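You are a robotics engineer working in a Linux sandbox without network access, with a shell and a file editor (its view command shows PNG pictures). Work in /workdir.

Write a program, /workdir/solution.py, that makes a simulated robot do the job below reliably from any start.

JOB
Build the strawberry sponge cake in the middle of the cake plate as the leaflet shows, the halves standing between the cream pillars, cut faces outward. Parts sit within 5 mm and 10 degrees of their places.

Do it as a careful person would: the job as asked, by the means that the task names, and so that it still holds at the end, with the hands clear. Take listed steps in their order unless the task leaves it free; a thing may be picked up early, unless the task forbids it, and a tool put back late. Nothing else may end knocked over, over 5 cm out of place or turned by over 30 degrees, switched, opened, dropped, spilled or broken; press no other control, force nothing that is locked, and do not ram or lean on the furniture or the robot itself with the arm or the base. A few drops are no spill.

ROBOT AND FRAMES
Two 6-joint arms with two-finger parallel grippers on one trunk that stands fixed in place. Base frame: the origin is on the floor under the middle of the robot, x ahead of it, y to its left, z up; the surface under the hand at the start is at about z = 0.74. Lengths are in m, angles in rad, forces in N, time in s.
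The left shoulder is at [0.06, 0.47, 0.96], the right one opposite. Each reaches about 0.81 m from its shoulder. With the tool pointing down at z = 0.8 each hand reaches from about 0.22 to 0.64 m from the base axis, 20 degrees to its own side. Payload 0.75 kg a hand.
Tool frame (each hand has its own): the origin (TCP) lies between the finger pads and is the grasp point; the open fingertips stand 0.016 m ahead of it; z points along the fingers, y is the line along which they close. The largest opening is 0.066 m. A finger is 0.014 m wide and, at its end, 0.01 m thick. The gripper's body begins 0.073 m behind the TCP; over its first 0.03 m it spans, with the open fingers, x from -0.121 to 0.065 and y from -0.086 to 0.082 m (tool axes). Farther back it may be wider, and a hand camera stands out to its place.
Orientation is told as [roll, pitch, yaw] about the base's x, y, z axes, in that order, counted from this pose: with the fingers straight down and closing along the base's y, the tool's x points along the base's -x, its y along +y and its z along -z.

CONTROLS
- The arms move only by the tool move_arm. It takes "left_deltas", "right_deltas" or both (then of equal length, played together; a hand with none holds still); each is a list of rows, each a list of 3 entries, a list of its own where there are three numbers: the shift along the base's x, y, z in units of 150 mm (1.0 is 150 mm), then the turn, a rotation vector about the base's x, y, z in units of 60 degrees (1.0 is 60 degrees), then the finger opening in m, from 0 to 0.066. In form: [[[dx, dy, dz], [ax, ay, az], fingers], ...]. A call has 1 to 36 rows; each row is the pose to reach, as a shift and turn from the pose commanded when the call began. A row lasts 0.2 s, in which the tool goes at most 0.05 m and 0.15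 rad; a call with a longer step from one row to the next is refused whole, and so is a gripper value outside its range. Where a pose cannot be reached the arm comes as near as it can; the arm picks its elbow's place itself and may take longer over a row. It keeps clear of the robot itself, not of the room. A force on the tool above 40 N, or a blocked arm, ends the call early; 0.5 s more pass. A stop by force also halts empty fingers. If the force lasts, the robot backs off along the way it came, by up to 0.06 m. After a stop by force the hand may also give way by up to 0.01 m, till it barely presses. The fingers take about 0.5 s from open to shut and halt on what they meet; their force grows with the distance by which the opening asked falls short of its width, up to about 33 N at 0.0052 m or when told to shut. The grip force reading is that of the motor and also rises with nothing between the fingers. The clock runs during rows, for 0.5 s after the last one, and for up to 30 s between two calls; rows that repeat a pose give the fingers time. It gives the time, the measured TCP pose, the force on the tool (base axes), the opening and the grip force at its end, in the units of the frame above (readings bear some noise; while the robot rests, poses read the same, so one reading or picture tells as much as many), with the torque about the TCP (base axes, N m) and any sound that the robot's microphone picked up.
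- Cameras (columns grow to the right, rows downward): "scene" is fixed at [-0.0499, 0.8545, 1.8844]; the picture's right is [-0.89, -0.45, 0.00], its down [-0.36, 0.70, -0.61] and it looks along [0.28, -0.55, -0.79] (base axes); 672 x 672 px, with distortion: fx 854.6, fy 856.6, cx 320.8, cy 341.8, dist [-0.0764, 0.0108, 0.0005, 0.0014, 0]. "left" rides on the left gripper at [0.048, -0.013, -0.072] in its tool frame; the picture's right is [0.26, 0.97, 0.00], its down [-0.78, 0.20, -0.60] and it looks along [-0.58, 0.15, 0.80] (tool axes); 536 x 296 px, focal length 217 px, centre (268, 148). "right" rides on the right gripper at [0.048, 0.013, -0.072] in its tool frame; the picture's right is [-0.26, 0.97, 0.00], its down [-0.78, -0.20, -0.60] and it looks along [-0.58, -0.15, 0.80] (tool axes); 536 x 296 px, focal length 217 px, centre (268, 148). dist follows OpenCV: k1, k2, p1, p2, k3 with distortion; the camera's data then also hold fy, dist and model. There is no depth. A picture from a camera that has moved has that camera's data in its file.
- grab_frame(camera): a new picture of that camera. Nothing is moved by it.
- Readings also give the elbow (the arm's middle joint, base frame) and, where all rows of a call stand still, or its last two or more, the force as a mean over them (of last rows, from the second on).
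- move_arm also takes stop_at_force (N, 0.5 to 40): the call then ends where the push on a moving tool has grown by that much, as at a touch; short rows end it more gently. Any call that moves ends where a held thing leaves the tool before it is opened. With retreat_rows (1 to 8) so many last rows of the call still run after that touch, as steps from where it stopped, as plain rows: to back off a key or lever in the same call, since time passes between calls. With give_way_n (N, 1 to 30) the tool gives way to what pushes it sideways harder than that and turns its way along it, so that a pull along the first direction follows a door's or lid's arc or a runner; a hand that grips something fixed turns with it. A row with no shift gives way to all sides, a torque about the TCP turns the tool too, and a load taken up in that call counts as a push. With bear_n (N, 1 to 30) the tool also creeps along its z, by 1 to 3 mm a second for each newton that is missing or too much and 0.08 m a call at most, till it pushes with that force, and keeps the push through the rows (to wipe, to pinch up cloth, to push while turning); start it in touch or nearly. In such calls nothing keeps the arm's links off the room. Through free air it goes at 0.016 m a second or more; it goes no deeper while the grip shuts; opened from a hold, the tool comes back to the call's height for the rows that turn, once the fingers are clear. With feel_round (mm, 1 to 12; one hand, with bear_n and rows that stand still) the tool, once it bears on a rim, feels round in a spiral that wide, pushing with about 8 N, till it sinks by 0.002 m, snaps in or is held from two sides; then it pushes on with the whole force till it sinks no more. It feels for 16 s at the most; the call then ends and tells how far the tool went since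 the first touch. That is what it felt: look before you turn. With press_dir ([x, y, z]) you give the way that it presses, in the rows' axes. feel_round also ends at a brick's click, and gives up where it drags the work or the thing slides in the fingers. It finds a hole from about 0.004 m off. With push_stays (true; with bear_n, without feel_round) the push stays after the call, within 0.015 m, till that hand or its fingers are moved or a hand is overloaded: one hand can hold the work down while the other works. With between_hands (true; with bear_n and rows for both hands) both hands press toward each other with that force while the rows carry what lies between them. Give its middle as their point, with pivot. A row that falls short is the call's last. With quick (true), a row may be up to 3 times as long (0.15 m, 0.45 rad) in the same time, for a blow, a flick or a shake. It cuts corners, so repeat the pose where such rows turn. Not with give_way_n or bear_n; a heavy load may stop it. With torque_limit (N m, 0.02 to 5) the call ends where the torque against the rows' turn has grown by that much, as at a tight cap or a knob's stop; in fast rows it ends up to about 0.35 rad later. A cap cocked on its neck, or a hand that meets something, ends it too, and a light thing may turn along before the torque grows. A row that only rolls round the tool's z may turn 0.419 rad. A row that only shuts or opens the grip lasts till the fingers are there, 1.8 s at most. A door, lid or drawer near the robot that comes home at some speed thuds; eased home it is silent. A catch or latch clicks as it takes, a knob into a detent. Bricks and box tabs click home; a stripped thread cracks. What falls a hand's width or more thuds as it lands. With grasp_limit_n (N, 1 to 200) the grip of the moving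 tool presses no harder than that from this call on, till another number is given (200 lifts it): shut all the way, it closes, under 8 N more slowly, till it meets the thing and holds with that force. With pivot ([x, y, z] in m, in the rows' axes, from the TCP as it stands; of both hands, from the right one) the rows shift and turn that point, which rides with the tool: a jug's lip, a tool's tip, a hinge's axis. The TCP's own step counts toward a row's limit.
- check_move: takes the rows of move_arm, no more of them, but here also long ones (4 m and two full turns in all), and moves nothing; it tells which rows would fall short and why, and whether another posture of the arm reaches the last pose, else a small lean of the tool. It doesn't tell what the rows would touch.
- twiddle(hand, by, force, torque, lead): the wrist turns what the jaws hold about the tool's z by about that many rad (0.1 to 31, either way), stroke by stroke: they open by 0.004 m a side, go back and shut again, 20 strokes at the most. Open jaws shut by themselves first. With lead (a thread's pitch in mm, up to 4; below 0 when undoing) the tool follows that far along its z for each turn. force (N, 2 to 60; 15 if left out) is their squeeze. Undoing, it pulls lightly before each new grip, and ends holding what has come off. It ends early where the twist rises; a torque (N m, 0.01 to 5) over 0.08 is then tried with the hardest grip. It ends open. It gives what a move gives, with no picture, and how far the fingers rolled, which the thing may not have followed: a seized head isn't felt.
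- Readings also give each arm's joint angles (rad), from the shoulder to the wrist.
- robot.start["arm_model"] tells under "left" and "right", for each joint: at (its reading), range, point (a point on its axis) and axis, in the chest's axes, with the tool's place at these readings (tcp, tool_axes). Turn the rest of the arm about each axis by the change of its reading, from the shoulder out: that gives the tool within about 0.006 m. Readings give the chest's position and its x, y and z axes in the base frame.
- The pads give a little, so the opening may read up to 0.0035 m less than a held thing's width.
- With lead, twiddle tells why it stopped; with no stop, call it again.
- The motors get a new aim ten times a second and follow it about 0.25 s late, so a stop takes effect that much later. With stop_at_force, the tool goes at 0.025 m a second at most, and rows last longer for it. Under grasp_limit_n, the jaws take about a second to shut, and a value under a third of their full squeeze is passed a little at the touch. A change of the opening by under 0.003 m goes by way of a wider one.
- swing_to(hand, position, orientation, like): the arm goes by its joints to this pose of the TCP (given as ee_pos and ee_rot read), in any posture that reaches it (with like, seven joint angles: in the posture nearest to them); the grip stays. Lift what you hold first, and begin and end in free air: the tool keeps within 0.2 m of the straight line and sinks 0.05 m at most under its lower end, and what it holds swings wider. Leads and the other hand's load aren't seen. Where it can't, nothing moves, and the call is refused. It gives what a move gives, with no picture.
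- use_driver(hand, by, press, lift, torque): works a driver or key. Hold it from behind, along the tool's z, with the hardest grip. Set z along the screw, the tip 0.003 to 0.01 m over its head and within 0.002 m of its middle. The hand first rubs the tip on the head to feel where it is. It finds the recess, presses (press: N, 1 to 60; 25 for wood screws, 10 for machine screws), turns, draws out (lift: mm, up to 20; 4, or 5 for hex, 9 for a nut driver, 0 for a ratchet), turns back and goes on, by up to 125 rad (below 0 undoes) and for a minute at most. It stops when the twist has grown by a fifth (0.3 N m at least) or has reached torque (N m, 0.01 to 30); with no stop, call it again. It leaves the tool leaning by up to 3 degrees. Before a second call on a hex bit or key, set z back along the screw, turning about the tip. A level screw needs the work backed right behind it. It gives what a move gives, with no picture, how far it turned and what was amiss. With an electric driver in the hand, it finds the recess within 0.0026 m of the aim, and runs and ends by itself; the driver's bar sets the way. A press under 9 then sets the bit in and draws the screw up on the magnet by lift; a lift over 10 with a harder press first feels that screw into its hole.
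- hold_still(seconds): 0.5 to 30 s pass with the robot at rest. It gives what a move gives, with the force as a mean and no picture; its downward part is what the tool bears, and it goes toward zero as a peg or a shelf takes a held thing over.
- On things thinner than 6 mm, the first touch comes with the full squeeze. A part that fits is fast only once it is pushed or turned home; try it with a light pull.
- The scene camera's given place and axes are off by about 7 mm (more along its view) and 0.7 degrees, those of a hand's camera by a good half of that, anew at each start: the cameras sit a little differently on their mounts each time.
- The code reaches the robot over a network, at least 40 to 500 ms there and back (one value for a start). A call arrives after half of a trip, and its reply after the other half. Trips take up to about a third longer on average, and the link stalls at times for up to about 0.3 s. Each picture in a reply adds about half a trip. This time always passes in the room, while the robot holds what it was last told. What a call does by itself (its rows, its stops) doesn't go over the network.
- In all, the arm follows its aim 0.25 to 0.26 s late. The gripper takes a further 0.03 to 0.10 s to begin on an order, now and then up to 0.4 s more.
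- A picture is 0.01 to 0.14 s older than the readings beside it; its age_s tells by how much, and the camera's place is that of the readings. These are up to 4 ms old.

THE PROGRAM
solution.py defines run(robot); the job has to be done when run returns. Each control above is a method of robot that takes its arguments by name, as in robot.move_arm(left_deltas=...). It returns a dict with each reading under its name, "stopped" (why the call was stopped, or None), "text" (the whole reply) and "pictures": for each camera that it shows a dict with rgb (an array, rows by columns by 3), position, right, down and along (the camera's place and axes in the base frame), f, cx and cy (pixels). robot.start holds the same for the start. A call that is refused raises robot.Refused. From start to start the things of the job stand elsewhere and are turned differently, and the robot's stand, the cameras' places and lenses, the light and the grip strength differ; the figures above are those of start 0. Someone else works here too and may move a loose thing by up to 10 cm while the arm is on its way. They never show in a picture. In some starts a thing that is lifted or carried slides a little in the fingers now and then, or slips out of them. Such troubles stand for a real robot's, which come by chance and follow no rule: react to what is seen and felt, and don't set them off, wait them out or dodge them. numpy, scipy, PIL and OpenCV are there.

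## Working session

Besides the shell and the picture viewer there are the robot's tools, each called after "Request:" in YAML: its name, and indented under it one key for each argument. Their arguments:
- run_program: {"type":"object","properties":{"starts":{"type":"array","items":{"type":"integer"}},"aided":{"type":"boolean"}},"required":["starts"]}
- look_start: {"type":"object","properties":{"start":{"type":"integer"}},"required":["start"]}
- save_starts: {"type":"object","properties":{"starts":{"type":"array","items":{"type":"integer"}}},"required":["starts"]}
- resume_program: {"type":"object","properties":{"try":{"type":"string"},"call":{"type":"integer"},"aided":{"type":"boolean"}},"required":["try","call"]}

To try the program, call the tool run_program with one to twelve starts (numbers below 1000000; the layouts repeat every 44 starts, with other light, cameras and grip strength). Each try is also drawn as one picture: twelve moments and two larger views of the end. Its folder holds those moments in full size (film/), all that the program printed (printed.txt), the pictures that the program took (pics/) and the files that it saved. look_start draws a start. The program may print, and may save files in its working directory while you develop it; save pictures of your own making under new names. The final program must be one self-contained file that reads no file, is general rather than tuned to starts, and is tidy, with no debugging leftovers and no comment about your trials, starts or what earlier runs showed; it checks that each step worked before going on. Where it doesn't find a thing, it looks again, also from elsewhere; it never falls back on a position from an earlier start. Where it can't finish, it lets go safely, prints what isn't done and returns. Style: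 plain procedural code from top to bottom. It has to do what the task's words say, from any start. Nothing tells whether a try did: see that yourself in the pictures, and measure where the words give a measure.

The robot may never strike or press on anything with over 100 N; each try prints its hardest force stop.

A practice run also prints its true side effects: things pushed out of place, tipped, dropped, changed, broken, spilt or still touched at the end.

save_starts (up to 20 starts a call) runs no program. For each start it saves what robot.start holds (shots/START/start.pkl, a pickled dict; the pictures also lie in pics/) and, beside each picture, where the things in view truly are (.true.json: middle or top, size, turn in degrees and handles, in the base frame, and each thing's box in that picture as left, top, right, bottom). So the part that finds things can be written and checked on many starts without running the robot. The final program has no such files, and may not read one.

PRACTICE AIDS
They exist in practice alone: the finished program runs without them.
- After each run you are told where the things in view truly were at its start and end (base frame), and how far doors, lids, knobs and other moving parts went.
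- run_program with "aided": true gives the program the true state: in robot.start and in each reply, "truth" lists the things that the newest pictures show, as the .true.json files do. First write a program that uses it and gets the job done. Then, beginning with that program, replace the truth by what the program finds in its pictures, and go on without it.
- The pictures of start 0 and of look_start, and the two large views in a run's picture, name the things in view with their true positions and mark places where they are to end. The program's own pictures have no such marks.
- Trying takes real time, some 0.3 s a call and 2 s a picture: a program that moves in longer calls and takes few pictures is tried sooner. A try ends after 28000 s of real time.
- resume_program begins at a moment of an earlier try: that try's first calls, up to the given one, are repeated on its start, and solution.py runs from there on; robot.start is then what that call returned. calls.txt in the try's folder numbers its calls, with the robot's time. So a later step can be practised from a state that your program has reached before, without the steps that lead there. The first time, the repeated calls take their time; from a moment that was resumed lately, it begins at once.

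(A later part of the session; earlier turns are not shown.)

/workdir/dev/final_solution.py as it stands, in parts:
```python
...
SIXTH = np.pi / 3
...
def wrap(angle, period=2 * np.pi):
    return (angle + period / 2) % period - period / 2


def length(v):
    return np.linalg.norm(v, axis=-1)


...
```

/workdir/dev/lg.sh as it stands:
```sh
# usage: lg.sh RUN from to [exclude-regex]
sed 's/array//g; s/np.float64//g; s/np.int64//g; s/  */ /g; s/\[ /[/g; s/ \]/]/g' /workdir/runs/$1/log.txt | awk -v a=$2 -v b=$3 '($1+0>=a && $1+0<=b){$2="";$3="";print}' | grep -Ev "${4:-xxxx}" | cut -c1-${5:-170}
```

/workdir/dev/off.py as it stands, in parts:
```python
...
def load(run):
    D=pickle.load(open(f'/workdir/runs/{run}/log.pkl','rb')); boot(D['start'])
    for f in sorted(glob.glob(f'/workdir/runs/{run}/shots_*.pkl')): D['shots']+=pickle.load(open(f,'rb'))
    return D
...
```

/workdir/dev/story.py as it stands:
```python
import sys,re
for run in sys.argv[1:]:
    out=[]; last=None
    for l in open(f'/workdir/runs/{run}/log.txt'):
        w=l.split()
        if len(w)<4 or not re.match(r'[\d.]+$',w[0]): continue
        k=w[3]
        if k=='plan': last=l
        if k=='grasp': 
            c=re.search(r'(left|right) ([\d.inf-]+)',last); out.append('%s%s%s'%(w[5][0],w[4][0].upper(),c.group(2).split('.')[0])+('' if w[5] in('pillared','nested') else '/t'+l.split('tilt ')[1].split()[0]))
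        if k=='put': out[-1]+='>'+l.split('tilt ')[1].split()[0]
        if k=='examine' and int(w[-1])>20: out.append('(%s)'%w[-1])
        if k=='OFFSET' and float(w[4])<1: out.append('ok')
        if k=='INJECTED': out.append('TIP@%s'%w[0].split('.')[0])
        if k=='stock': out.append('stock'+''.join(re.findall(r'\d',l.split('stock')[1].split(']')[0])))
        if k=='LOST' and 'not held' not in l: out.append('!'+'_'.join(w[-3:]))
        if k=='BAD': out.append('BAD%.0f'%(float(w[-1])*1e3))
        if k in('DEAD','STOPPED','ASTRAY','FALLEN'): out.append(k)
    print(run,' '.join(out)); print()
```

```bash
cd /workdir; grep -n "STOPPED" runs/026_start246/log.txt | head -30 | cut -c1-200; python3 dev/story.py 026_start246 | fold -w 220; python3 dev/story.py 026_start189 | fold -w 220; python3 dev/story.py 026_start226 | fold -w 220
```

```text
31: 213.8   333   33 STOPPED stopped in row 4 (right hand): the force on the tool passed its limit at 40 N (the readings are from after the stop); the commanded pose is now the measured one 
214: 790.0  1070   88 STOPPED stopped in row 5 (right hand): the force on the tool passed its limit at 40 N (the readings are from after the stop); the commanded pose is now the measured one 
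218: 802.4  1091   88 STOPPED stopped in row 5 (right hand): the force on the tool passed its limit at 40 N (the readings are from after the stop); the commanded pose is now the measured one 
273: 977.7  1322  104 STOPPED stopped in row 5 (right hand): the force on the tool passed its limit at 40 N (the readings are from after the stop); the commanded pose is now the measured one 
316:1052.1  1430  110 STOPPED stopped in row 5 (right hand): the force on the tool passed its limit at 40 N (the readings are from after the stop); the commanded pose is now the measured one 
395:1237.6  1661  125 STOPPED stopped in row 6 (right hand): the force on the tool passed its limit at 40 N (the readings are from after the stop); the commanded pose is now the measured one 
399:1251.6  1678  125 STOPPED stopped in row 2 (right hand): the force on the tool passed its limit at 40 N (the readings are from after the stop); the commanded pose is now the measured one 
437:1378.7  1844  134 STOPPED stopped in row 2 (left hand): the force on the tool passed its limit at 40 N (the readings are from after the stop); the commanded pose is now the measured one 
467:1466.1  1965  139 STOPPED stopped in row 2 (right hand): the force on the tool passed its limit at 40 N (the readings are from after the stop); the commanded pose is now the measured one 
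512:1554.3  2099  144 STOPPED stopped in row 3 (right hand): the force on the tool passed its limit at 40 N (the readings are from after the stop); the commanded pose is now the measured one 
523:1585.0  2153  146 STOPPED stopped in row 5 (right hand): the force on the tool passed its limit at 40 N (the readings are from after the stop); the commanded pose is now the measured one 
526:1594.9  2176  146 STOPPED stopped in row 2 (right hand): the force on the tool passed its limit at 40 N (the readings are from after the stop); the commanded pose is now the measured one 
560:1693.8  2320  153 STOPPED stopped in row 5 (right hand): the force on the tool passed its limit at 40 N (the readings are from after the stop); the commanded pose is now the measured one 
563:1702.8  2339  153 STOPPED stopped in row 4 (right hand): the force on the tool passed its limit at 40 N (the readings are from after the stop); the commanded pose is now the measured one 
606:1783.2  2455  159 STOPPED stopped in row 4 (right hand): the force on the tool passed its limit at 40 N (the readings are from after the stop); the commanded pose is now the measured one 
640:1890.4  2579  165 STOPPED stopped in row 2 (right hand): the force on the tool passed its limit at 40 N (the readings are from after the stop); the commanded pose is now the measured one 
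688:2036.3  2755  180 STOPPED stopped in row 5 (right hand): the force on the tool passed its limit at 40 N (the readings are from after the stop); the commanded pose is now the measured one 
723:2148.3  2897  188 STOPPED stopped in row 5 (right hand): the force on the tool passed its limit at 40 N (the readings are from after the stop); the commanded pose is now the measured one 
870:2479.7  3319  214 STOPPED stopped in row 7 (right hand): the force on the tool passed its limit at 40 N (the readings are from after the stop); the commanded pose is now the measured one 
874:2491.8  3337  214 STOPPED stopped in row 5 (right hand): the force on the tool passed its limit at 40 N (the readings are from after the stop); the commanded pose is now the measured one 
915:2628.3  3508  228 STOPPED stopped in row 5 (right hand): the force on the tool passed its limit at 40 N (the readings are from after the stop); the commanded pose is now the measured one 
958:2701.4  3597  233 STOPPED stopped in row 5 (right hand): the force on the tool passed its limit at 40 N (the readings are from after the stop); the commanded pose is now the measured one 
1014:2881.3  3848  249 STOPPED stopped in row 3 (right hand): the force on the tool passed its limit at 40 N (the readings are from after the stop); the commanded pose is now the measured one 
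1058:2959.4  3955  254 STOPPED stopped in row 5 (right hand): the force on the tool passed its limit at 40 N (the readings are from after the stop); the commanded pose is now the measured one 
026_start246 stock0000 pL2>45 ok pR1 STOPPED ASTRAY>38 ok pR1>38 hL3/t23>23 ok hL3/t23>23 ok pL-2>38 hL3/t23>23 ok hL3/t23>23 ok pL0>38 hL4/t23>23 ok pL0>38 hL9/t30>30 hL3/t23>23 ok pR2>38 ok pR2 STOPPED ASTRAY STOPPED A
STRAY>38 pL0>38 pL6>38 pL0>38 pR2 STOPPED ASTRAY>38 ok pR2 STOPPED ASTRAY>38 pL1>38 pR2>38 ok pR3 STOPPED ASTRAY STOPPED ASTRAY>38 pL0>38 hL5/t23>23 ok pL1 STOPPED ASTRAY>38 hL4/t22>23 ok pR3 STOPPED ASTRAY>38 ok pR3 STO
PPED ASTRAY>38 pR1 STOPPED ASTRAY STOPPED ASTRAY>38 hL4/t22>23 ok pR3 STOPPED ASTRAY STOPPED ASTRAY>38 ok pR3 STOPPED ASTRAY>38 pL0>38 pR3 STOPPED ASTRAY>38 ok DEAD stock0000 pR3 STOPPED ASTRAY>38 pL0>38 pR2 STOPPED ASTR
AY>38 ok pR3>38 pL0>38 hL5/t23>23 ok pL0>38 hL5/t23>23 ok pR3>38 ok pR3 STOPPED ASTRAY STOPPED ASTRAY>38 pL0>38 pR3 STOPPED ASTRAY>38 ok pR3 STOPPED ASTRAY>38 pL0>38 pL1>38 hL4/t23>23 ok pR3 STOPPED ASTRAY>38 ok pR3 STOP
PED ASTRAY>38 pL1>38 hL5/t23>23 ok pL0>38 hL4/t23>23 ok pL0>38 hL4/t23

026_start189 stock0000 pL0 STOPPED ASTRAY BAD0 FALLEN pL0>8 ok hL0/t0>0 ok hL0/t0>0 ok hL0/t0>0 ok hL1/t8>8 ok pL-5>8 ok hL1/t0>0 ok hL5/t23>23 hL0/t0>0 ok nR1>30 ok nL0 STOPPED ASTRAY BAD0 FALLEN nR1>23 ok nR1>30 ok bR1
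/t23>23 ok bR1/t38>38 ok bR1/t15>15 ok bR2/t45>45 ok bR1/t15>15 ok bR1/t38>38 ok pL1/t15>12 ok (87) rR2/t38 !round_the_rose (87) rR2/t31 STOPPED ASTRAY BAD21 stock0001 stock0001 stock0001 stock0001 DEAD stock0001 stock00
01 stock0001 stock0001 DEAD stock0001 stock0001 stock0001 stock0001 DEAD

026_start226 stock0000 (64) rR9/t30>30 (64) pL1>38 ok pR0>8 hL0/t0>0 ok hL1/t0>0 ok hL2/t15>15 ok pR-4>15 hL2/t8>8 ok hL7/t23>23 hL0/t0>0 ok pL-2>23 hL9/t8>8 hL1/t0>0 ok pR0>15 ok nR0>8 ok bR1/t23>23 ok bR1/t22>23 ok bR1
/t15>15 ok bR0/t8>8 ok bR0/t8>8 ok bR0/t0>0 ok pL2/t38 !into_its_place stock0000 (85) pL4/t18 !into_its_place stock0000 (85) pL3/t33>51 ok rR1/t42>22 ok
```

```bash
cd /workdir; sh dev/lg.sh 026_start246 150 260 "xxxx" 200; echo ......; sh dev/lg.sh 026_start246 700 1100 "xxxx" 200
```

```text
154.9   confirm 0.200
159.4   grasp left pillared sponge miss [-0.6 -0.8 -0.9] tilt 45 h 61 [-1.2 -1. -0.] [0.5 -0.9 0.5]
173.4   put miss [-0.2 -0.4 -1.9] gap 51.8 51.8 tilt 45 [-0.8 -1.1 -1.2] [-1.6 -0.6 -0.7] [-0.3 -0.7 -0.7]
181.9   counts [70 61 30 41]
181.9   band 0.118
181.9   sight left [('pla', ([-0.1, -0.1]), (-0.0)), ('pil', ([1.9, -0.3]), (60.0))]
181.9   OFFSET 0.40
181.9   plan pillared sponge right 1.3 [592.7 -23.6 750.] [590.7 -23.4 750.] None
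194.9   counts [71 67 34 32]
194.9   band 0.123
194.9   sight right [('pla', ([-0.2, -0.2]), (-0.0)), ('pil', ([-0.4, 0.7]), (60.5))]
194.9   plan pillared sponge right 1.3 [592.3 -22.9 750.] [590.4 -23.6 750.] None
199.4   confirm 0.200
203.7   grasp right pillared sponge miss [0.4 2.9 2.3] tilt 38 h 56 [-0.9 0.6 -0.7] [0.1 1.2 2.7]
212.2   again [-1.3 -1.7 -9.5]
213.8   STOPPED stopped in row 4 (right hand): the force on the tool passed its limit at 40 N (the readings are from after the stop); the commanded pose is now the measured one
215.1   ASTRAY [-8.6 -7.9 -44.9] [2.7 -3.9 0.4]
219.2   again [-2. -0.2 -2.1]
225.8   put miss [-0.4 0.4 -2.5] gap 52.0 52.0 tilt 38 [-1.1 -0.1 3.1] [-1.1 -0.8 -1.2] [-1.6 1. -0.2]
234.0   counts [72 75 30 41]
234.0   band 0.120
234.0   sight right [('pla', ([0.1, 0.]), (-0.0)), ('pil', ([1.4, -1.]), (60.5))]
234.0   OFFSET 0.33
234.0   MARK half call 135
234.0   plan pillared sponge right 1.2 [591.8 -24.6 750.] [553.9 10.5 750.] None
239.0   confirm 0.200
243.5   grasp right pillared sponge miss [-0.9 0.4 -0.7] tilt 38 h 56 [1.5 -0.8 -0.4] [-0.2 -0.2 -0.9]
252.2   again [-0. -1.6 -6.3]
259.4   again [-1.6 1.1 -2.5]
......
706.0   counts [64 34 34 33]
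706.0   band 0.118
706.0   sight right [('pla', ([-0.2, -0.]), (-0.0)), ('pil', ([-0.3, -0.]), (-120.0))]
706.0   plan pillared sponge right 2.9 [555.1 10.3 750.] [590.4 -23.6 750.] None
710.0   confirm 0.200
714.3   grasp right pillared sponge miss [0.1 -0.6 -1.6] tilt 38 h 61 [0.1 -1.1 -1.4] [0.5 0.1 -0.8]
723.3   put miss [0.2 0.5 -2.4] gap 51.6 51.6 tilt 38 [-0.4 2.2 3.1] [-1.5 -1.1 -5.3] [-1.9 0.2 -4.2]
731.5   counts [70 69 33 34]
731.5   band 0.124
731.5   sight right [('pla', ([-0.2, 0.3]), (-0.0)), ('pil', ([0.8, -0.3]), (-120.0))]
731.5   OFFSET 0.23
737.1   counts [71 68 34 34]
737.1   band 0.119
737.1   sight right [('pla', ([0.2, 0.1]), (-0.0)), ('pil', ([0.1, 0.2]), (-120.0))]
737.1   review half None True False
741.1   unturned 0.48 0.48
741.1   toppled 0.20 0.52
741.1   other 0.48 0.52 0.9979165787141544
741.1   examine right half 0.48 [0. -0.4 0.] tilt 0
741.1   review half None True False
749.3   unturned 0.50 0.50
749.3   toppled 0.22 0.52
749.3   other 0.50 0.52 0.9995808979740789
749.3   examine right half 0.50 [-1.3 -0.9 0.] tilt 0
749.3   review half None True False
756.7   unturned 0.51 0.51
756.7   toppled 0.22 0.46
756.7   other 0.51 0.46 0.8999071617997443
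756.7   examine right half 0.51 [-1.9 -0.1 0.] tilt 0
756.7   review pillared sponge right False False
756.7   review half None True False
761.0   unturned 0.53 0.53
761.0   toppled 0.27 0.54
761.0   other 0.53 0.54 0.9980938222061367
761.0   examine right half 0.53 [-0.8 -0.1 0.] tilt 0
761.0   review half None True False
769.4   unturned 0.62 0.62
769.4   examine right half 0.62 [-1.4 -0.7 0.] tilt 0
769.4   review half None True False
773.2   unturned 0.35 0.35
773.2   toppled 0.27 0.39
773.2   other 0.35 0.27 0.0007963267107332632
773.2   examine right half 0.35 [0.2 -0.2 0.] tilt 0
773.2   in place [('pillared sponge', ['0.19']), ('half', ['0.29', '0.62', '0.21', '0.83', '0.35', '0.41'])]
773.2   MARK pillared sponge call 465
773.2   MARK half call 465
773.2   plan pillared sponge right 2.5 [591.2 -23.7 750.] [553.7 10.8 750.] None
782.7   confirm 0.200
787.2   grasp right pillared sponge miss [-0.7 -0.3 0.8] tilt 38 h 61 [-0.9 -0.1 -1.1] [-0.7 -0.1 -1.3]
790.0   STOPPED stopped in row 5 (right hand): the force on the tool passed its limit at 40 N (the readings are from after the stop); the commanded pose is now the measured one
791.5   ASTRAY [7.9 -20.9 -40.6] [2.6 -3.2 -0.4]
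795.6   again [-1.3 1.3 -1.5]
802.4   again [-1. -1.1 -6.9]
802.4   STOPPED stopped in row 5 (right hand): the force on the tool passed its limit at 40 N (the readings are from after the stop); the commanded pose is now the measured one
804.1   ASTRAY [-7.6 -8.1 -57.2] [3.2 -3.4 0.2]
809.7   put miss [-0.8 -0.4 -6.] gap 51.9 51.9 tilt 38 [5.3 2.1 21.6] [0.3 4.2 12.3] [-1. 0.1 0.3]
817.9   counts [48 68 29 42]
817.9   band 0.120
817.9   sight right [('pla', ([0.1, -0.2]), (-0.0)), ('pil', ([0.8, 2.2]), (-120.0))]
817.9   OFFSET 10.24
817.9   plan pillared sponge left 1.4 [554.5 13. 750.] [553.9 10.6 750.] ((0), (1))
831.5   counts [8 10 32 32]
831.5   band 0.115
831.5   sight left [('pla', ([0.1, 0.4]), (-0.0)), ('pil', ([0.3, -1.1]), (-120.0))]
831.5   plan pillared sponge left 0.5 [554.8 11.8 750.] [553.9 11. 750.] ((1), (0))
836.2   confirm 0.200
840.7   grasp left pillared sponge miss [-0.4 -0.7 -0.6] tilt 38 h 61 [-0.8 -0.8 -0.6] [-0.5 0.2 -0.8]
850.0   put miss [0.2 1.2 -2.7] gap 50.1 50.1 tilt 38 [0.2 1.8 -7.1] [-1.2 -0.8 -2.5] [-0.2 -0.3 0.7]
858.8   counts [16 12 31 32]
858.8   band 0.108
858.8   sight left [('pla', ([-0. , -0.3]), (-0.0)), ('pil', ([-0.5, 0.1]), (180.0))]
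858.8   OFFSET 10.12
858.8   plan half left 8.1 [491.5 -20.5 780.] [507.6 238.9 744.] None
870.0   unturned 0.42 0.42
870.0   toppled 0.23 0.42
870.0   other 0.42 0.42 0.998690533512159
870.0   examine left half 0.42 [1.3 0.2 0.] tilt 0
870.0   plan pillared sponge left 6.4 [553.4 11.1 750.] [553.9 10.7 750.] ((1), (2))
879.7   confirm 0.200
884.2   grasp left pillared sponge miss [1. -0.2 1.9] tilt 38 h 61 [-0.3 0.3 -0.4] [1.3 0.7 0.1]
893.6   put miss [-1.2 -0.2 -3.2] gap 50.3 50.3 tilt 38 [0.3 -0.3 -3.6] [-0.5 0.5 -1.5] [-0.4 0.6 -1.9]
902.4   counts [13 14 32 32]
902.4   band 0.110
902.4   sight left [('pla', ([0. , 0.1]), (-0.0)), ('pil', ([2.6, 0.3]), (-119.5))]
902.4   OFFSET 9.66
902.4   plan pillared sponge left 0.6 [556.5 11. 750.] [553.9 10.8 750.] ((0), (1))
906.9   confirm 0.200
911.4   grasp left pillared sponge miss [1.3 -1.1 3.3] tilt 38 h 61 [1. 1.6 -3.1] [0.8 -0.7 -0.8]
921.5   put miss [-0.9 0.5 -2.6] gap 49.9 49.9 tilt 38 [-1.1 0.3 -5.5] [-0.5 1.3 -3.5] [0.5 0.7 -0.7]
930.2   counts [13 10 33 33]
930.2   band 0.114
930.2   sight left [('pla', ([-0.2, 0.1]), (-0.0)), ('pil', ([1.4, -0.5]), (-59.5))]
930.2   OFFSET 9.68
930.2   plan half left 4.7 [554.3 78.6 780.] [554.7 80.3 780.] None
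937.9   unturned 0.52 0.52
937.9   toppled 0.26 0.52
937.9   other 0.52 0.52 0.9996048393920192
937.9   examine left half 0.52 [-1.3 -1.6 0.] tilt 0
937.9   MARK pillared sponge call 568
937.9   plan pillared sponge right 2.9 [555.3 10.3 750.] [590.3 -23.2 750.] None
953.7   counts [66 36 34 34]
953.7   band 0.120
953.7   sight right [('pla', ([0.3, -0.4]), (-0.0)), ('pil', ([-0.1, -0.]), (-59.5))]
953.7   plan pillared sponge right 2.8 [555.2 10.3 750.] [590.5 -23.6 750.] None
957.3   confirm 0.200
961.6   grasp right pillared sponge miss [0.4 -1.4 -1.5] tilt 38 h 61 [0. 0. 0.8] [0.7 0.9 2.]
970.5   again [-1.7 -0.4 -5.8]
977.7   again [-2. -0.4 -8.3]
977.7   STOPPED stopped in row 5 (right hand): the force on the tool passed its limit at 40 N (the readings are from after the stop); the commanded pose is now the measured one
979.2   ASTRAY [-6.5 -5.5 -50.9] [2.5 -3.1 0.3]
984.8   put miss [-0.1 -0.9 -4.4] gap 51.7 51.7 tilt 38 [3.3 4.5 22.9] [0.9 3. 9.8] [-0.9 -1. -0.8]
992.9   counts [73 71 31 34]
992.9   band 0.121
992.9   sight right [('pla', ([-0.1, 0.2]), (-0.0)), ('pil', ([1.4, 0.9]), (-60.0))]
992.9   OFFSET 0.32
998.6   counts [72 71 34 34]
998.6   band 0.117
998.6   sight right [('pla', ([-0. , -0.1]), (-0.0)), ('pil', ([-0.2, -0.]), (-60.5))]
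998.6   review half None True False
1002.5   unturned 0.48 0.47
1002.5   toppled 0.24 0.50
1002.5   other 0.48 0.50 0.9955049910553415
1002.5   examine right half 0.48 [0.5 -0.7 0.] tilt 0
1002.5   review half None True False
1009.1   unturned 0.33 0.33
1009.1   toppled 0.20 0.33
1009.1   other 0.33 0.33 0.9962057686097543
1009.1   examine right half 0.33 [-0.3 1.1 0.] tilt 0
1009.1   review half None True False
1014.1   unturned 0.56 0.56
1014.1   examine right half 0.56 [-0.7 1.2 0.] tilt 0
1014.1   review half None True False
1023.2   unturned 0.46 0.46
1023.2   toppled 0.26 0.46
1023.2   other 0.46 0.46 0.9819737998038471
1023.2   examine right half 0.46 [-1.7 0.6 0.] tilt 0
1023.2   review pillared sponge right False False
1023.2   review half None True False
1031.6   unturned 0.60 0.60
1031.6   examine right half 0.60 [-0.6 -0.9 0.] tilt 0
1031.6   review half None True False
1035.5   unturned 0.37 0.37
1035.5   toppled 0.28 0.41
1035.5   other 0.37 0.41 0.9986406285130608
1035.5   examine right half 0.37 [0.3 -2.3 0.] tilt 0
1035.5   in place [('pillared sponge', ['0.30']), ('half', ['0.59', '0.53', '0.61', '1.00', '0.73', '0.51'])]
1035.5   MARK pillared sponge call 635
1035.5   MARK half call 635
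1035.5   plan pillared sponge right 2.6 [591.8 -22.7 750.] [553.8 10.6 750.] None
1044.8   confirm 0.200
1049.3   grasp right pillared sponge miss [1. -1.6 -0.2] tilt 38 h 61 [-0.8 0.3 -1.] [-1.3 0.5 -2.1]
1052.1   STOPPED stopped in row 5 (right hand): the force on the tool passed its limit at 40 N (the readings are from after the stop); the commanded pose is now the measured one
1053.7   ASTRAY [7.4 -18.4 -41.8] [2.9 -3.1 0.7]
1057.8   again [-0.2 -1.5 -1.4]
1064.4   put miss [-0.2 -0.3 -4.] gap 51.3 51.3 tilt 38 [1.5 1.1 14.5] [0.1 1. 6.8] [1.7 1. 5.6]
1072.7   counts [49 27 29 39]
1072.7   band 0.126
1072.7   sight right [('pla', ([-0. , 0.1]), (-0.0)), ('pil', ([0.6, 1.2]), (-58.5))]
1072.7   OFFSET 10.06
1072.7   plan half left 4.8 [551. 77.7 780.] [552.7 81.7 780.] None
1087.3   counts [10 10 29 33]
1087.3   band 0.111
1087.3   sight left [('pla', ([0.4, -0.]), (-0.0)), ('pil', ([0.4, 0.2]), (-59.0))]
1087.3   plan half left 4.8 [552. 78. 780.] [553.7 82. 780.] None
1095.3   unturned 0.35 0.35
1095.3   toppled 0.18 0.34
1095.3   other 0.35 0.34 0.9784156220496554
1095.3   examine left half 0.35 [-0.7 0.6 0.] tilt 0
1095.3   plan pillared sponge left 1.0 [554.9 12. 750.] [554.2 10.6 750.] ((5), (0))
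```

View /workdir/runs/026_start246/film.png

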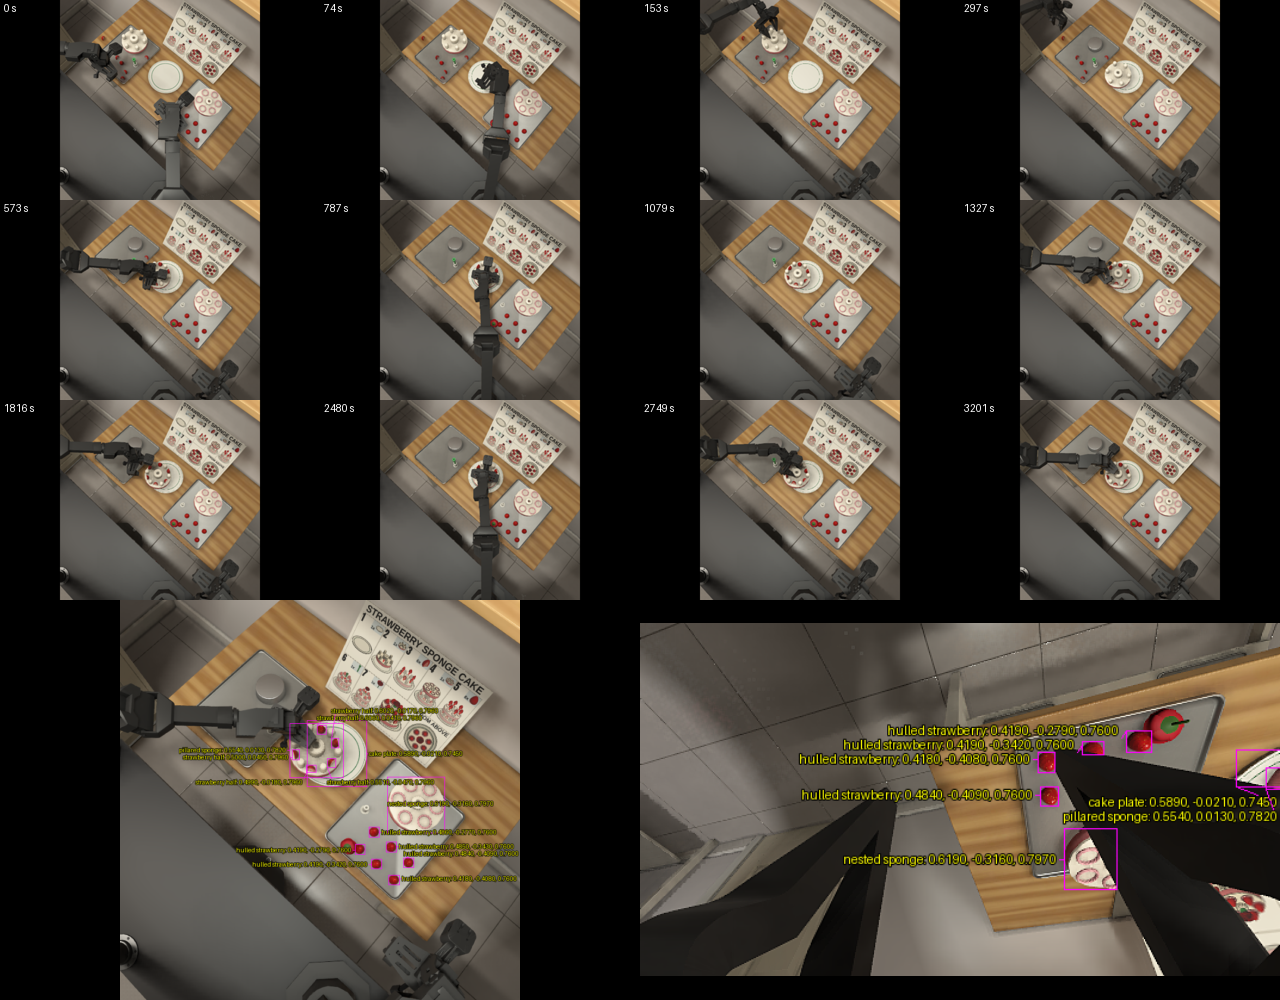

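```bash
cd /workdir; cat dev/n4.py; cat dev/off.py | head -60; cat dev/n2.py
```

```text
"""truth and belief of the layers over time"""
exec(open('/workdir/dev/off.py').read())
D=load(sys.argv[1]); last=None; T={}
for i,s in enumerate(D['shots']):
    for t in s['truth'] or []: T[t['name']]=np.array(t['centre'][:2])*1e3
    B={k:p[:2]*1e3 for k,p,R in s['things']}
    if 'plate' not in B or 'nested sponge' not in B or 'pillared sponge' not in B: continue
    row='true pil %s nes %s | believed pil %s nes %s'%tuple(np.round(x,1) for x in (T['pillared sponge']-T['cake plate'],T['nested sponge']-T['cake plate'],B['pillared sponge']-B['plate'],B['nested sponge']-B['plate']))
    if row!=last and length(T['nested sponge']-T['cake plate'])<30: print(i,s['tag'],s['hand'],'%.0f'%s['state']['clock'],row)
    last=row
"""Offline harness: loads the source parts and replays logged pictures."""
import glob,pickle,sys,time,os
for f in sorted(glob.glob('/workdir/src/*.py')): exec(compile(open(f).read(),f,'exec'))
np.set_printoptions(precision=2,suppress=True,linewidth=170)
def log(*a): print(*a)
DEV=Record(tag="",stages=[],fits=[],mark=lambda k:None,held=lambda *a:None)
def boot(start):
    world.reply=start; world.things=[]; world.trays=[]; world.blocked=[]; world.back=0.56; world.front=0.0; world.arm={}
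    for h in HANDS:
        p,R=read_pose(h); pic=start['pictures'][h]
        world.setbacks=0; world.arm[h]=Record(hop=None,errors=NO_ERRORS,mount=(R.T@(pic['position']-p),R.T@picture_axes(pic)),opening=WIDEST,load=np.zeros((0,3)),parked=False,moving=np.zeros(6))
def replay(h,r,state):
    world.robot=Record(grab_frame=lambda camera:r); world.reply=state
    v=snap(h); v.rgb=r['pictures'][h]['rgb']; v.truth=r.get('truth'); return v
def sheet(ims,cols,path='/workdir/view/a.png'):
    H=max(i.shape[0] for i in ims);W=max(i.shape[1] for i in ims)
    ims=[cv2.copyMakeBorder(i,0,H-i.shape[0]+2,0,W-i.shape[1]+2,0) for i in ims]
    while len(ims)%cols: ims.append(np.zeros_like(ims[0]))
    cv2.imwrite(path,np.vstack([np.hstack(ims[k:k+cols]) for k in range(0,len(ims),cols)]))
NAMES={'cake plate':'plate','pillared sponge':'pillared sponge','nested sponge':'nested sponge','strawberry half':'half','hulled strawberry':'berry','flower pick':'pick','sugar rose':'rose'}
def load(run):
    D=pickle.load(open(f'/workdir/runs/{run}/log.pkl','rb')); boot(D['start'])
    for f in sorted(glob.glob(f'/workdir/runs/{run}/shots_*.pkl')): D['shots']+=pickle.load(open(f,'rb'))
    return D
def shot(s):
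    pic=dict(s['pic']); pic['rgb']=cv2.imdecode(pic['rgb'],1)
    v=replay(s['hand'],dict(pictures={s['hand']:pic},truth=s['truth']),s['state']); v.tag=s['tag']; v.call=s['call']; return v
def truth(D):
    T={}
    for t in (D['start'].get('truth') or [])+[t for s in D['shots'] for t in s['truth'] or []]: T[t['name'],tuple(np.round(t['centre'],2))]=t
    return list(T.values())
def bgr(v): return np.ascontiguousarray(v.rgb[:,:,::-1])
def top(v,x0=.15,x1=.85,y0=-.7,y1=.7,z=.74,res=.003):
    X=np.stack(np.broadcast_arrays(np.arange(x1,x0,-res)[:,None],np.arange(y1,y0,-res),z),-1); u=project(v,X).astype(np.float32)
    im=cv2.remap(bgr(v),u[...,0],u[...,1],cv2.INTER_LINEAR); im[~np.isfinite(sample(v,'red',u))]=0; return im
def setup(s,run='012',cal='dev/cal12.pkl'):
    C=pickle.load(open('/workdir/'+cal,'rb')); D=load(f'{run}_start{s}')
    for h in HANDS: world.arm[h].errors=C[s][0][h]
    world.things=[new_thing(*t) for t in C[s][1]]; T=truth(D)
    a=np.array([[x for x in T if NAMES.get(x['name'])==t.kind][0]['centre'][:2] for t in world.things]); b=np.array([t.p[:2] for t in world.things])
    za,zb=a@[1,1j],b@[1,1j]; r=((zb-zb.mean())*np.conj(za-za.mean())).sum(); r/=abs(r)
    for t in T:
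        z=(complex(*t['centre'][:2])-za.mean())*r+zb.mean(); t['c']=np.array([z.real,z.imag,t['centre'][2]]); t['a']=np.radians(t['yaw'])+np.angle(r); t['kind']=NAMES.get(t['name'],t['name'])
    return D,T,[shot(x) for x in D['shots']]
def crop(v,t,size=0.03,out=200,bodies=True,text=''):
    c=t.p+t.R@(middle(t.kind) if t.kind not in('rose','pick') else np.array([0,0,.035 if t.kind=='rose' else .05])); u=project(v,c); w=size*v.f/((c-v.p)@v.R[:,2]); k=out/2/w
    im=cv2.warpAffine(bgr(v),np.array([[k,0,out/2-k*u[0]],[0,k,out/2-k*u[1]]]),(out,out),flags=cv2.INTER_CUBIC); im=(255*(im/255.)**0.75).astype(np.uint8)
    for col,hull in KINDS[t.kind].bodies if bodies else []:
        for x in outline(v,place(t.p,t.R,hull)[None])[0][0]: cv2.circle(im,tuple(np.round((x-u)*k+out/2).astype(int)),1,(255,255,0),-1)
    return cv2.putText(im,text,(2,12),0,0.4,(0,255,255))
def trays(V):
    world.trays=[find_tray([v for v in V if length(v.p-sp.p)<0.5],sp.p-(0.075,0,0),0.03) for sp in world.things[1:3]]; world.back=world.things[1].p[0]+0.115; world.front=world.back-0.395
def restore(run,mark=None):
    """World state from the last mark of a run, or from the last shot."""
    D=load(run); fs=sorted(glob.glob(f'/workdir/runs/{run}/mark_*.pkl'),key=lambda f:int(f.split('_')[-1][:-4]))
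    if fs:
        vars(world).update(pickle.load(open(fs[-1 if mark is None else mark],'rb')))
        for t in world.things: t.fallen=getattr(t,'fallen',False); t.looks=getattr(t,'looks',0); t.fetches=getattr(t,'fetches',0)
    else:
        for h in HANDS: world.arm[h].errors=D['errors'][h]
exec(open('/workdir/dev/off.py').read())
run,a,b=sys.argv[1],float(sys.argv[2]),float(sys.argv[3])
D=load(run)
for h in HANDS: world.arm[h].errors=D['errors'][h]
for m in D['moves']:
    if a<=m['clock']<=b:
        p,R=forward(m['hand'],readings(m['hand'],*m['read']))
        print('%.1f'%m['clock'],m['hand'],m['who'],len(m['poses']),'tool',(p*1e3).round(1),'z',R[:,2].round(2),'F',m['force'],'gap',m['gap'],m['ran'])
```

```bash
cd /workdir; grep -E "in place|DEAD|MARK" runs/026_start246/log.txt | cut -c1-170 | grep -v MARK; cat src/57_find.py | sed -n 120,261p
```

```text
 773.2  1051   88 in place [('pillared sponge', ['0.19']), ('half', ['0.29', '0.62', '0.21', '0.83', '0.35', '0.41'])]
1035.5  1410  109 in place [('pillared sponge', ['0.30']), ('half', ['0.59', '0.53', '0.61', '1.00', '0.73', '0.51'])]
1220.8  1642  125 in place [('pillared sponge', ['0.37']), ('half', ['0.60', '0.67', '0.89', '0.69', '0.48', '1.36'])]
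1533.9  2060  144 in place [('pillared sponge', ['0.14']), ('half', ['0.56', '0.53', '0.34', '1.04', '0.27', '0.75'])]
1771.2  2434  158 in place [('pillared sponge', ['0.52']), ('half', ['0.94', '0.57', '0.58', '1.02', '0.55', '0.34'])]
1955.6  2652  170 in place [('pillared sponge', ['0.22']), ('half', ['0.33', '0.79', '0.68', '1.18', '0.80', '0.37'])]
1955.6  2652  170 DEAD END the half or pillared sponge does not stay in place
2206.0  2980  194 in place [('pillared sponge', ['0.22']), ('half', ['0.63', '0.63', '1.32', '1.00', '0.47', '1.20'])]
2468.6  3302  213 in place [('pillared sponge', ['0.15']), ('half', ['0.45', '0.96', '0.54', '1.55', '2.03', '0.79'])]
2689.7  3580  233 in place [('pillared sponge', ['0.24']), ('half', ['1.02', '0.70', '1.01', '2.61', '0.24', '0.90'])]
2943.5  3935  254 in place [('pillared sponge', ['0.39']), ('half', ['0.74', '1.01', '0.92', '0.73', '0.71', '1.00'])]
    for thing in [thing for thing in world.things if thing.kind in SMALL and not on_cake(thing)]:
        shown = best_views(views, centre(thing), 3)
        if not shows(shown, thing) and match(thing.kind, shown, centre(thing)[None], thing.R[None], 0.5)[0] < 0.15:
            forget(thing)
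    add_parts(views, [holder.p + 0.0775 * UP for holder in known("holder")], ("pick",), "stuck")
    for kind in ("pick", "rose") if len(layers()) == 3 else ():
        add_parts(views, [centre(places(kind)[0])], (kind,), "stuck")
    red = colour_spots(views, "red", 0.014)
    add_parts(views, red, ("half", "berry"), "resting")
    add_parts(views, red, ("rose", "half", "berry"), "leaning")
    add_parts(views, colour_spots(views, "green", 0.008), ("pick",), "leaning")


def search_table(kind):
    """Looks over the whole table, from new sides each time, till all parts of this kind are known."""
    for _ in range(4):
        if not missing(kind):
            return
        hands, askew = sorted(HANDS, key=lambda hand: world.arm[hand].parked), dice.uniform(-0.6, 0.6)
        views = [view for hand in hands for view in overview(hand, askew)]
        views += sight(hands[-1], layers())
        take_stock(views)
        log("stock", [missing(k) for k in SMALL])
    if missing(kind):
        raise Unfinished("a %s cannot be found" % kind)


def fit_round(views, stack):
    """Fits a stack of round things to the pictures; tells whether enough of the circles at its foot and top were found."""
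    for reach in (7, 4, 2):
        if "sponge" in stack[-1].kind:
            find_yaw(views, stack[-1])
        counts = adjust([trace(view, thing, reach) for thing in stack for view in views], reach / 4)
    log("counts", counts)
    counts, top = counts.reshape(len(stack), -1).sum(1), stack[-1]
    band = average(np.hstack([band_votes(view, top.p[None], top.R[None])[0] for view in views]), doubt=2)
    log("band %.3f" % band)
    return counts[0] >= 12 and counts[-1] >= (36 if top.kind == "plate" or band > 0.04 else 120)


def take_along(group, before, after):
    """Moves the records of things that stand on one that has moved."""
    motion = after.R @ before.R.T
    for rider in group:
        rider.p, rider.R = after.p + motion @ (rider.p - before.p), motion @ rider.R


def settle(sponge):
    """Takes a fallen sponge for sound again if it lies level; the halves that it may have struck must be seen anew."""
    if sponge.kind == "nested sponge" and length((sponge.p - the("pillared sponge").p)[:2]) < 0.2:
        for half in known("half"):
            half.seen_by = None
    forget(sponge)
    floor = floor_under(sponge.p, for_sponge=True)
    world.things.append(sponge)
    if sponge.R[2, 2] > 0.995 and abs(sponge.p[2] - floor) < 0.0035:
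        sponge.p, sponge.R, sponge.fallen = np.r_[sponge.p[:2], floor], turn(2, bearing(sponge.R[:, 0])), False


def sight(hand, stack):
    """Measures the plate with its sponges, or one sponge, afresh; looks farther round if it has moved or fallen.

    A covered sponge shows too little to be measured well, and is taken to go with the plate.
    """
    before, borne = [new_thing(layer.kind, layer.p, layer.R) for layer in stack], [riders(layer) for layer in stack]
    for attempt in range(6):
        views = look_at_sponge(hand, stack[-1].p, stack[-1])
        if (attempt or not stack[0].fallen) and fit_round(views, stack):
            break
        views += overview(hand, dice.uniform(-0.6, 0.6)) if attempt else []
        for layer in stack:
            forget(layer)
        for layer, old in zip(stack, before):
            layer.fallen = stack[0].kind != "plate"
            if layer.kind == "plate":
                found, _ = find_plate(views, spot_plate(views, old.p, 0.13))
            else:
                found, _ = find_sponge(layer.kind, views, old.p, 0.24 if layer.fallen else 0.13, 0.2 * layer.fallen)
            layer.p, layer.R = found.p, found.R @ turn(2, bearing(old.R[:, 0]))
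            world.things.append(layer)
    else:
        raise Unfinished("the %s cannot be found" % stack[-1].kind)
    log("sight", hand, [(t.kind[:3], (t.p - b.p)[:2] * 1e3, round(np.degrees(bearing(t.R[:, 0])), 1)) for t, b in zip(stack, before)])
    if len(stack) == 3:
        stack[1].p, stack[1].R = before[1].p + stack[0].p - before[0].p, before[1].R
    if stack[0].fallen:
        log("FALLEN", stack[0].p * 1e3, "tilt %.1f" % np.degrees(np.arccos(min(1, stack[0].R[2, 2]))))
        settle(stack[0])
    for layer, old, group in zip(stack, before, borne):
        take_along(group, old, layer)
        layer.seen_by = hand
        for rider in group if length(layer.p - old.p) > 0.012 else ():
            rider.seen_by = None
    return views


def tell_apart(thing, found, twin):
    """Corrects the records if what was taken for a half is clearly a whole berry, or the other way round."""
    if twin.score > max(0.5, found.score + 0.08):
        for other in [thing] + [other for other in known(twin.kind) if not on_cake(other)]:
            forget(other)
        world.things += [twin] * (missing(twin.kind) > 0)
        raise Lost("a %s is a %s" % (thing.kind, twin.kind))


def examine(hand, thing):
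    """Measures a small part in two close pictures."""
    kind, near, shape = thing.kind, centre(thing), KINDS[thing.kind]
    use(hand)
    if kind == "rose":
        fingers(hand, WIDEST)
    views = look(hand, near, 0.15, WIDE_AIMS if kind == "rose" else CLOSE_AIMS, 0.95, thing)
    stands, way = upright(thing), "stuck" if shape.sunk else "resting"
    found = fit_part(kind, views, near, 0.004, way) if stands else fit_toppled(kind, views, near, 0.004)
    if stands and kind == "half" and on_cake(thing):
        unturned = fit_part(kind, views, near, 0.003, way, turn(2, bearing(thing.R[:, 0])), 0.3)
        log("unturned %.2f %.2f" % (unturned.score, found.score))
        found = unturned if unturned.score > found.score - 0.08 else found
    if stands and shape.sunk and length((centre(found) - near)[:2]) > 0.01:
        found.score = 0.0
    if found.score < shape.sure + (0.1 if shape.sunk else 0.15):
        other = fit_toppled(kind, views, near, 0.008) if stands or shape.sunk else fit_part(kind, views, near, 0.008, way)
        log("other", "%.2f %.2f" % (found.score, other.score), other.R[2, 2])
        if other.score > found.score + 0.08 and (other.R[2, 2] < (0.85 if shape.sunk else 0.985) or not stands):
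            found = other
    if kind in TWINS and found.score < 0.55 and not on_cake(thing):
        tell_apart(thing, found, fit_part(TWINS[kind], views, near, 0.004, "resting"))
    log("examine", hand, kind, "%.2f" % found.score, (centre(found) - near) * 1e3, "tilt %.0f" % np.degrees(np.arccos(min(1, found.R[2, 2]))))
    forget(thing)
    seen = found.score > 0.65 * shape.sure or found.score > 0.1 and shows(views, found)
    if not seen or not vacant(centre(found), kind, 0.021 if found.score > shape.sure else 0.03):
        raise Lost("a %s is not where it was" % kind)
    thing.p, thing.R, thing.looks = found.p, found.R, thing.looks + 1
    thing.seen_by, thing.seen_at, thing.views = hand, found.p, views
    world.things.append(thing)


def measure(hand, thing):
    if thing.kind in SMALL:
        examine(hand, thing)
    else:
        sight(hand, layers() if any(thing is layer for layer in layers()) else [thing])
```

```bash
cd /workdir; cat > dev/n11.py <<'EOF'
"""true offsets of the halves from their places on the pillared sponge over time (radial, tangential, yaw)"""
exec(open('/workdir/dev/off.py').read())
D=load(sys.argv[1]); t0,t1=float(sys.argv[2]),float(sys.argv[3]); last=None; H={}; sp=None; pl=None
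for i,s in enumerate(D['shots']):
    T=s['truth'] or []
    for t in T:
        if t['name']=='cake plate': pl=np.array(t['centre'][:2])
    S=[t for t in T if t['name']=='pillared sponge']
    if not S: continue
    sp=S[0]; c=np.array(sp['centre'][:2]); yaw=np.radians(sp['yaw'])
    for t in T:
        if t['name']=='strawberry half':
            d=np.array(t['centre'][:2])-c
            if length(d)<0.09:
                a=wrap(np.arctan2(d[1],d[0])-yaw); k=int(np.floor(a/SIXTH))%6; a0=(k+.5)*SIXTH
                H[k]='%d:(%4.1f %4.1f %3.0f)'%(k,length(d)*1e3-61.5,wrap(a-a0)*61.5,np.degrees(wrap(np.radians(t['yaw'])-yaw-a0)))
    row='sp %s %4.0f '%(((c-pl)*1e3).round(0) if pl is not None else '',sp['yaw'])+' '.join(H[k] for k in sorted(H))
    if row!=last and t0<=s['state']['clock']<=t1: print(i,'%.0f'%s['state']['clock'],s['hand'][0],row)
    last=row
EOF
python3 dev/n11.py 026_start246 0 1800; python3 dev/n2.py 026_start246 783 812; grep -n "def riders" -A12 src/*.py; grep -n "def new_thing" -A6 src/*.py
```

```text
0 7 l sp [ 31. 291.]  -90 
35 179 l sp [2. 0.]  -30 
40 232 r sp [ 1. -1.]  -30 
43 272 r sp [-32.  35.]  -31 
50 328 l sp [-32.  35.]  -31 1:( 0.6 30.3  31)
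55 366 l sp [-33.  36.]  -31 1:(-0.4 29.2  31) 4:(-0.6 -31.7 -28)
58 412 l sp [-36.  37.]  -90 1:( 0.2 29.0  31) 3:(-0.1 31.9  32) 4:(-0.6 -31.7 -28)
65 458 l sp [-36.  37.]  -90 1:( 0.2 29.0  30) 3:(-0.1 31.9  32) 4:(-0.6 -31.7 -28)
68 492 l sp [-36.  37.]  -90 1:( 0.2 29.0  30) 3:(-0.1 31.9  32) 4:( 1.1 30.7  32)
75 541 l sp [-35.  34.] -150 1:(-0.8 29.1  30) 2:( 0.8 32.0  30) 3:(-0.1 31.9  32) 4:(-0.5 -32.2 -29)
80 578 l sp [-35.  34.] -150 0:( 0.4 -31.0 -30) 1:(-0.8 29.1  30) 2:( 0.8 32.0  30) 3:(-0.1 31.9  32) 4:(-0.5 -32.2 -29)
83 605 l sp [-35.  34.]  150 0:( 0.3 -31.2 -30) 1:(-0.5 30.2  30) 2:( 0.8 32.0  30) 3:(-0.6 31.7  32) 4:( 0.5 30.2  32)
91 687 l sp [-35.  34.]  150 0:( 0.3 -31.2 -30) 1:(-0.5 30.2  30) 2:( 0.8 32.0  30) 3:(-1.5 32.2  32) 4:( 0.5 30.2  32)
96 729 r sp [ 1. -1.]  150 0:(-0.6 31.7  30) 1:(-0.5 30.2  30) 2:( 0.8 32.0  30) 3:( 0.8 -32.0 -30) 4:(-1.0 -31.3 -28)
113 816 r sp [-35.  35.]  150 0:(-0.6 31.7  31) 1:(-0.4 29.2  31) 2:(-0.1 31.9  31) 3:( 0.8 -32.0 -30) 4:(-2.3 -31.7 -28)
118 856 l sp [-36.  34.]   90 0:(-0.1 31.9  31) 1:(-0.7 29.4  30) 2:(-0.5 31.2  30) 3:( 0.8 -32.0 -30) 4:(-2.8 -31.8 -28)
123 899 l sp [-34.  34.]  151 0:(-1.5 31.1  30) 1:(-1.5 30.1  30) 2:( 0.8 31.3  30) 3:(-1.0 32.0  31) 4:(-0.5 31.1  31)
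126 927 l sp [-35.  34.] -149 0:(-0.5 31.1  30) 1:( 0.1 28.6  30) 2:( 0.3 30.1  30) 3:(-2.5 32.2  31) 4:(-0.6 31.7  31)
133 990 r sp [2. 1.] -150 0:(-1.5 30.2  31) 1:(-2.1 29.4  30) 2:(-0.6 31.7  31) 3:(-2.5 32.2  31) 4:(-3.5 -32.2 -28) 5:(-1.5 -32.2 -28)
150 1070 r sp [-35.  35.] -149 0:(-2.5 30.1  31) 1:(-2.7 29.2  30) 2:(-0.6 31.7  31) 3:(-1.3 -31.0 -29) 4:(-3.5 -31.2 -28) 5:(-0.2 -31.4 -28)
157 1125 l sp [-34.  34.]  -90 0:(-2.3 31.7  31) 1:(-1.6 29.9  31) 2:(-0.6 31.7  31) 3:(-0.5 -32.2 -28) 4:(-3.3 -30.9 -28) 5:(-1.8 -30.8 -28)
164 1175 r sp [ 2. -1.]  -90 0:(-2.5 -31.2 -30) 1:(-2.4 30.4  31) 2:(-0.5 31.2  31) 3:(-0.5 -32.2 -28) 4:(-4.2 -31.4 -29) 5:(-1.8 -30.8 -28)
181 1262 r sp [-35.  35.]  -90 0:(-5.9 31.9  32) 1:(-2.8 31.8  31) 2:(-0.5 31.2  31) 3:(-1.5 -31.2 -28) 4:(-4.3 -29.0 -29) 5:(-1.0 -31.3 -28)
186 1316 l sp [-33.  33.]  -30 0:(-2.8 -31.8 -30) 1:(-3.5 31.1  31) 2:(-0.5 31.2  31) 3:(-1.5 -32.2 -29) 4:(-4.0 -30.6 -29) 5:(-1.0 -31.3 -28)
191 1356 l sp [-33.  33.]  -30 0:(-2.8 -31.8 -30) 1:(-3.5 31.1  31) 2:(-0.5 31.2  31) 3:(-1.5 -32.2 -29) 4:( 2.1 -32.0 -30) 5:(-1.0 -31.3 -28)
194 1391 l sp [-34.  34.]   30 0:(-2.3 -31.7 -29) 1:(-3.7 32.1  31) 2:(-0.5 31.2  31) 3:(-1.8 -30.8 -28) 4:( 2.5 -31.2 -29) 5:(-1.5 -32.2 -28)
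199 1430 l sp [-34.  34.]   30 0:( 1.5 30.2  31) 1:(-3.7 32.1  31) 2:(-0.5 31.2  31) 3:(-1.8 -30.8 -28) 4:( 2.5 -31.2 -29) 5:(-1.5 -32.2 -28)
204 1484 r sp [ 1. -1.]   30 0:( 1.5 30.2  30) 1:(-3.2 31.2  31) 2:(-1.5 32.2  31) 3:( 2.5 31.2  30) 4:(-2.3 31.7  32) 5:(-1.5 -32.2 -28)
221 1571 r sp [-35.  34.]   30 0:( 0.5 31.2  31) 1:(-3.2 31.2  31) 2:(-2.8 -31.8 -28) 3:(-1.0 -31.3 -28) 4:( 2.5 -32.2 -29) 5:(-1.5 -32.2 -28)
224 1606 r sp [-36.  36.]   90 0:( 0.4 31.0  30) 1:(-3.2 31.2  31) 2:(-3.7 -32.1 -29) 3:( 2.1 32.0  31) 4:(-2.0 31.3  32) 5:(-1.5 -32.2 -28)
231 1661 l sp [-36.  36.]   90 0:( 0.4 31.0  30) 1:(-3.2 31.2  31) 2:(-3.7 -32.1 -29) 3:( 2.1 32.0  31) 4:(-2.0 31.3  32) 5:( 0.5 30.2  29)
236 1714 r sp [ 2. -1.]   89 0:( 0.1 30.7  31) 1:(-3.3 32.0  32) 2:(-3.7 -32.1 -29) 3:( 1.8 31.7  31) 4:(-1.1 31.9  32) 5:( 0.6 30.3  30)
784.2 right glide<lower 4 tool [587.9 -26.1 840.5] z [ 0.52  0.29 -0.8 ] F [2.0, 1.3, 3.6] gap 0.0657 True
785.6 right glide<lower 4 tool [587.7 -26.1 824.7] z [ 0.53  0.3  -0.79] F [2.0, 1.9, 4.2] gap 0.0657 True
787.2 right glide<lower 5 tool [587.7 -25.9 810.5] z [ 0.53  0.3  -0.79] F [-0.8, -1.0, 4.7] gap 0.0657 True
788.4 right pick_up<carry 2 tool [587.7 -25.9 810.4] z [ 0.53  0.3  -0.79] F [1.2, 2.2, 4.6] gap 0.0519 True
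790.0 right glide<pick_up 5 tool [583.  -30.5 814.5] z [ 0.5   0.28 -0.82] F [4.4, 5.1, -13.7] gap 0.0519 True
791.5 right glide<lower 7 tool [560.5  -7.7 811.4] z [ 0.5   0.29 -0.81] F [-7.5, -5.6, -2.4] gap 0.0519 False
793.1 right glide<lower 5 tool [553.5   1.6 812.9] z [ 0.52  0.29 -0.8 ] F [2.1, 2.9, -3.1] gap 0.0519 True
794.2 right glide<lower 3 tool [551.7   6.7 814.9] z [ 0.53  0.3  -0.79] F [7.0, 7.9, -3.3] gap 0.0519 True
795.6 right glide<lower 4 tool [551.5   7.4 810. ] z [ 0.53  0.3  -0.79] F [-10.7, -12.0, 7.4] gap 0.0519 True
797.2 right glide<put_down 5 tool [548.5   4.7 815.4] z [ 0.51  0.28 -0.82] F [10.5, 10.8, -14.3] gap 0.0519 True
798.6 right glide<lower 4 tool [549.3   5.6 814.1] z [ 0.51  0.29 -0.81] F [18.2, 19.3, -8.9] gap 0.0519 True
799.8 right glide<lower 3 tool [549.7   7.1 813.4] z [ 0.52  0.3  -0.8 ] F [19.2, 20.5, -10.5] gap 0.0519 True
801.0 right glide<lower 3 tool [552.    9.1 818.8] z [ 0.53  0.31 -0.79] F [-1.0, -2.2, -8.6] gap 0.0519 True
802.4 right glide<lower 4 tool [551.2   9.8 815.5] z [ 0.53  0.31 -0.79] F [-2.8, -3.9, 0.6] gap 0.0519 True
804.1 right glide<put_down 5 tool [545.3   6.4 812.8] z [ 0.5   0.29 -0.82] F [-2.3, -1.6, -0.4] gap 0.0519 False
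805.5 right glide<lower 4 tool [544.9   6.6 811.8] z [ 0.51  0.28 -0.81] F [17.5, 19.8, -8.4] gap 0.0519 True
806.9 right glide<lower 4 tool [549.9   4.5 814.1] z [ 0.52  0.29 -0.81] F [6.6, 6.8, -9.7] gap 0.0519 True
808.1 right glide<lower 3 tool [551.1   8.6 820.1] z [ 0.52  0.3  -0.79] F [8.8, 7.9, -8.8] gap 0.0519 True
809.7 right glide<lower 5 tool [551.    9.1 814.5] z [ 0.53  0.31 -0.79] F [2.9, 2.6, 0.8] gap 0.0519 True
810.8 right let_go<put_down 2 tool [551.2   9.4 813.3] z [ 0.54  0.31 -0.78] F [7.0, 7.5, -0.2] gap 0.0657 True
src/57_find.py:87:def riders(layer):
src/57_find.py-88-    """The small parts that a sponge bears."""
src/57_find.py-89-    shifts = [(thing, centre(thing) - layer.p) for thing in world.things if thing.kind in SMALL and "sponge" in layer.kind]
src/57_find.py-90-    return [thing for thing, shift in shifts
src/57_find.py-91-            if length(shift[:2]) < (0.015 if KINDS[thing.kind].sunk else 0.08) and 0.03 < shift[2] < 0.09]
src/57_find.py-92-
src/57_find.py-93-
src/57_find.py-94-def missing(kind):
src/57_find.py-95-    return KINDS[kind].count - len(known(kind))
src/57_find.py-96-
src/57_find.py-97-
src/57_find.py-98-def add_parts(views, spots, kinds, way):
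src/57_find.py-99-    """Takes the spots that look most like a missing part for such parts."""
src/15_kinds.py:81:def new_thing(kind, p, R=np.eye(3)):
src/15_kinds.py-82-    """A thing or a place; slack is the share of the allowed error beyond which a part is placed over again."""
src/15_kinds.py-83-    return Record(kind=kind, p=np.array(p, float), R=R, seen_by=None, seen_at=p, looks=0, fetches=0, fallen=False,
src/15_kinds.py-84-                  slack=0.45 if kind in SMALL else 0.25)
src/15_kinds.py-85-
src/15_kinds.py-86-
src/15_kinds.py-87-def forget(thing):
```

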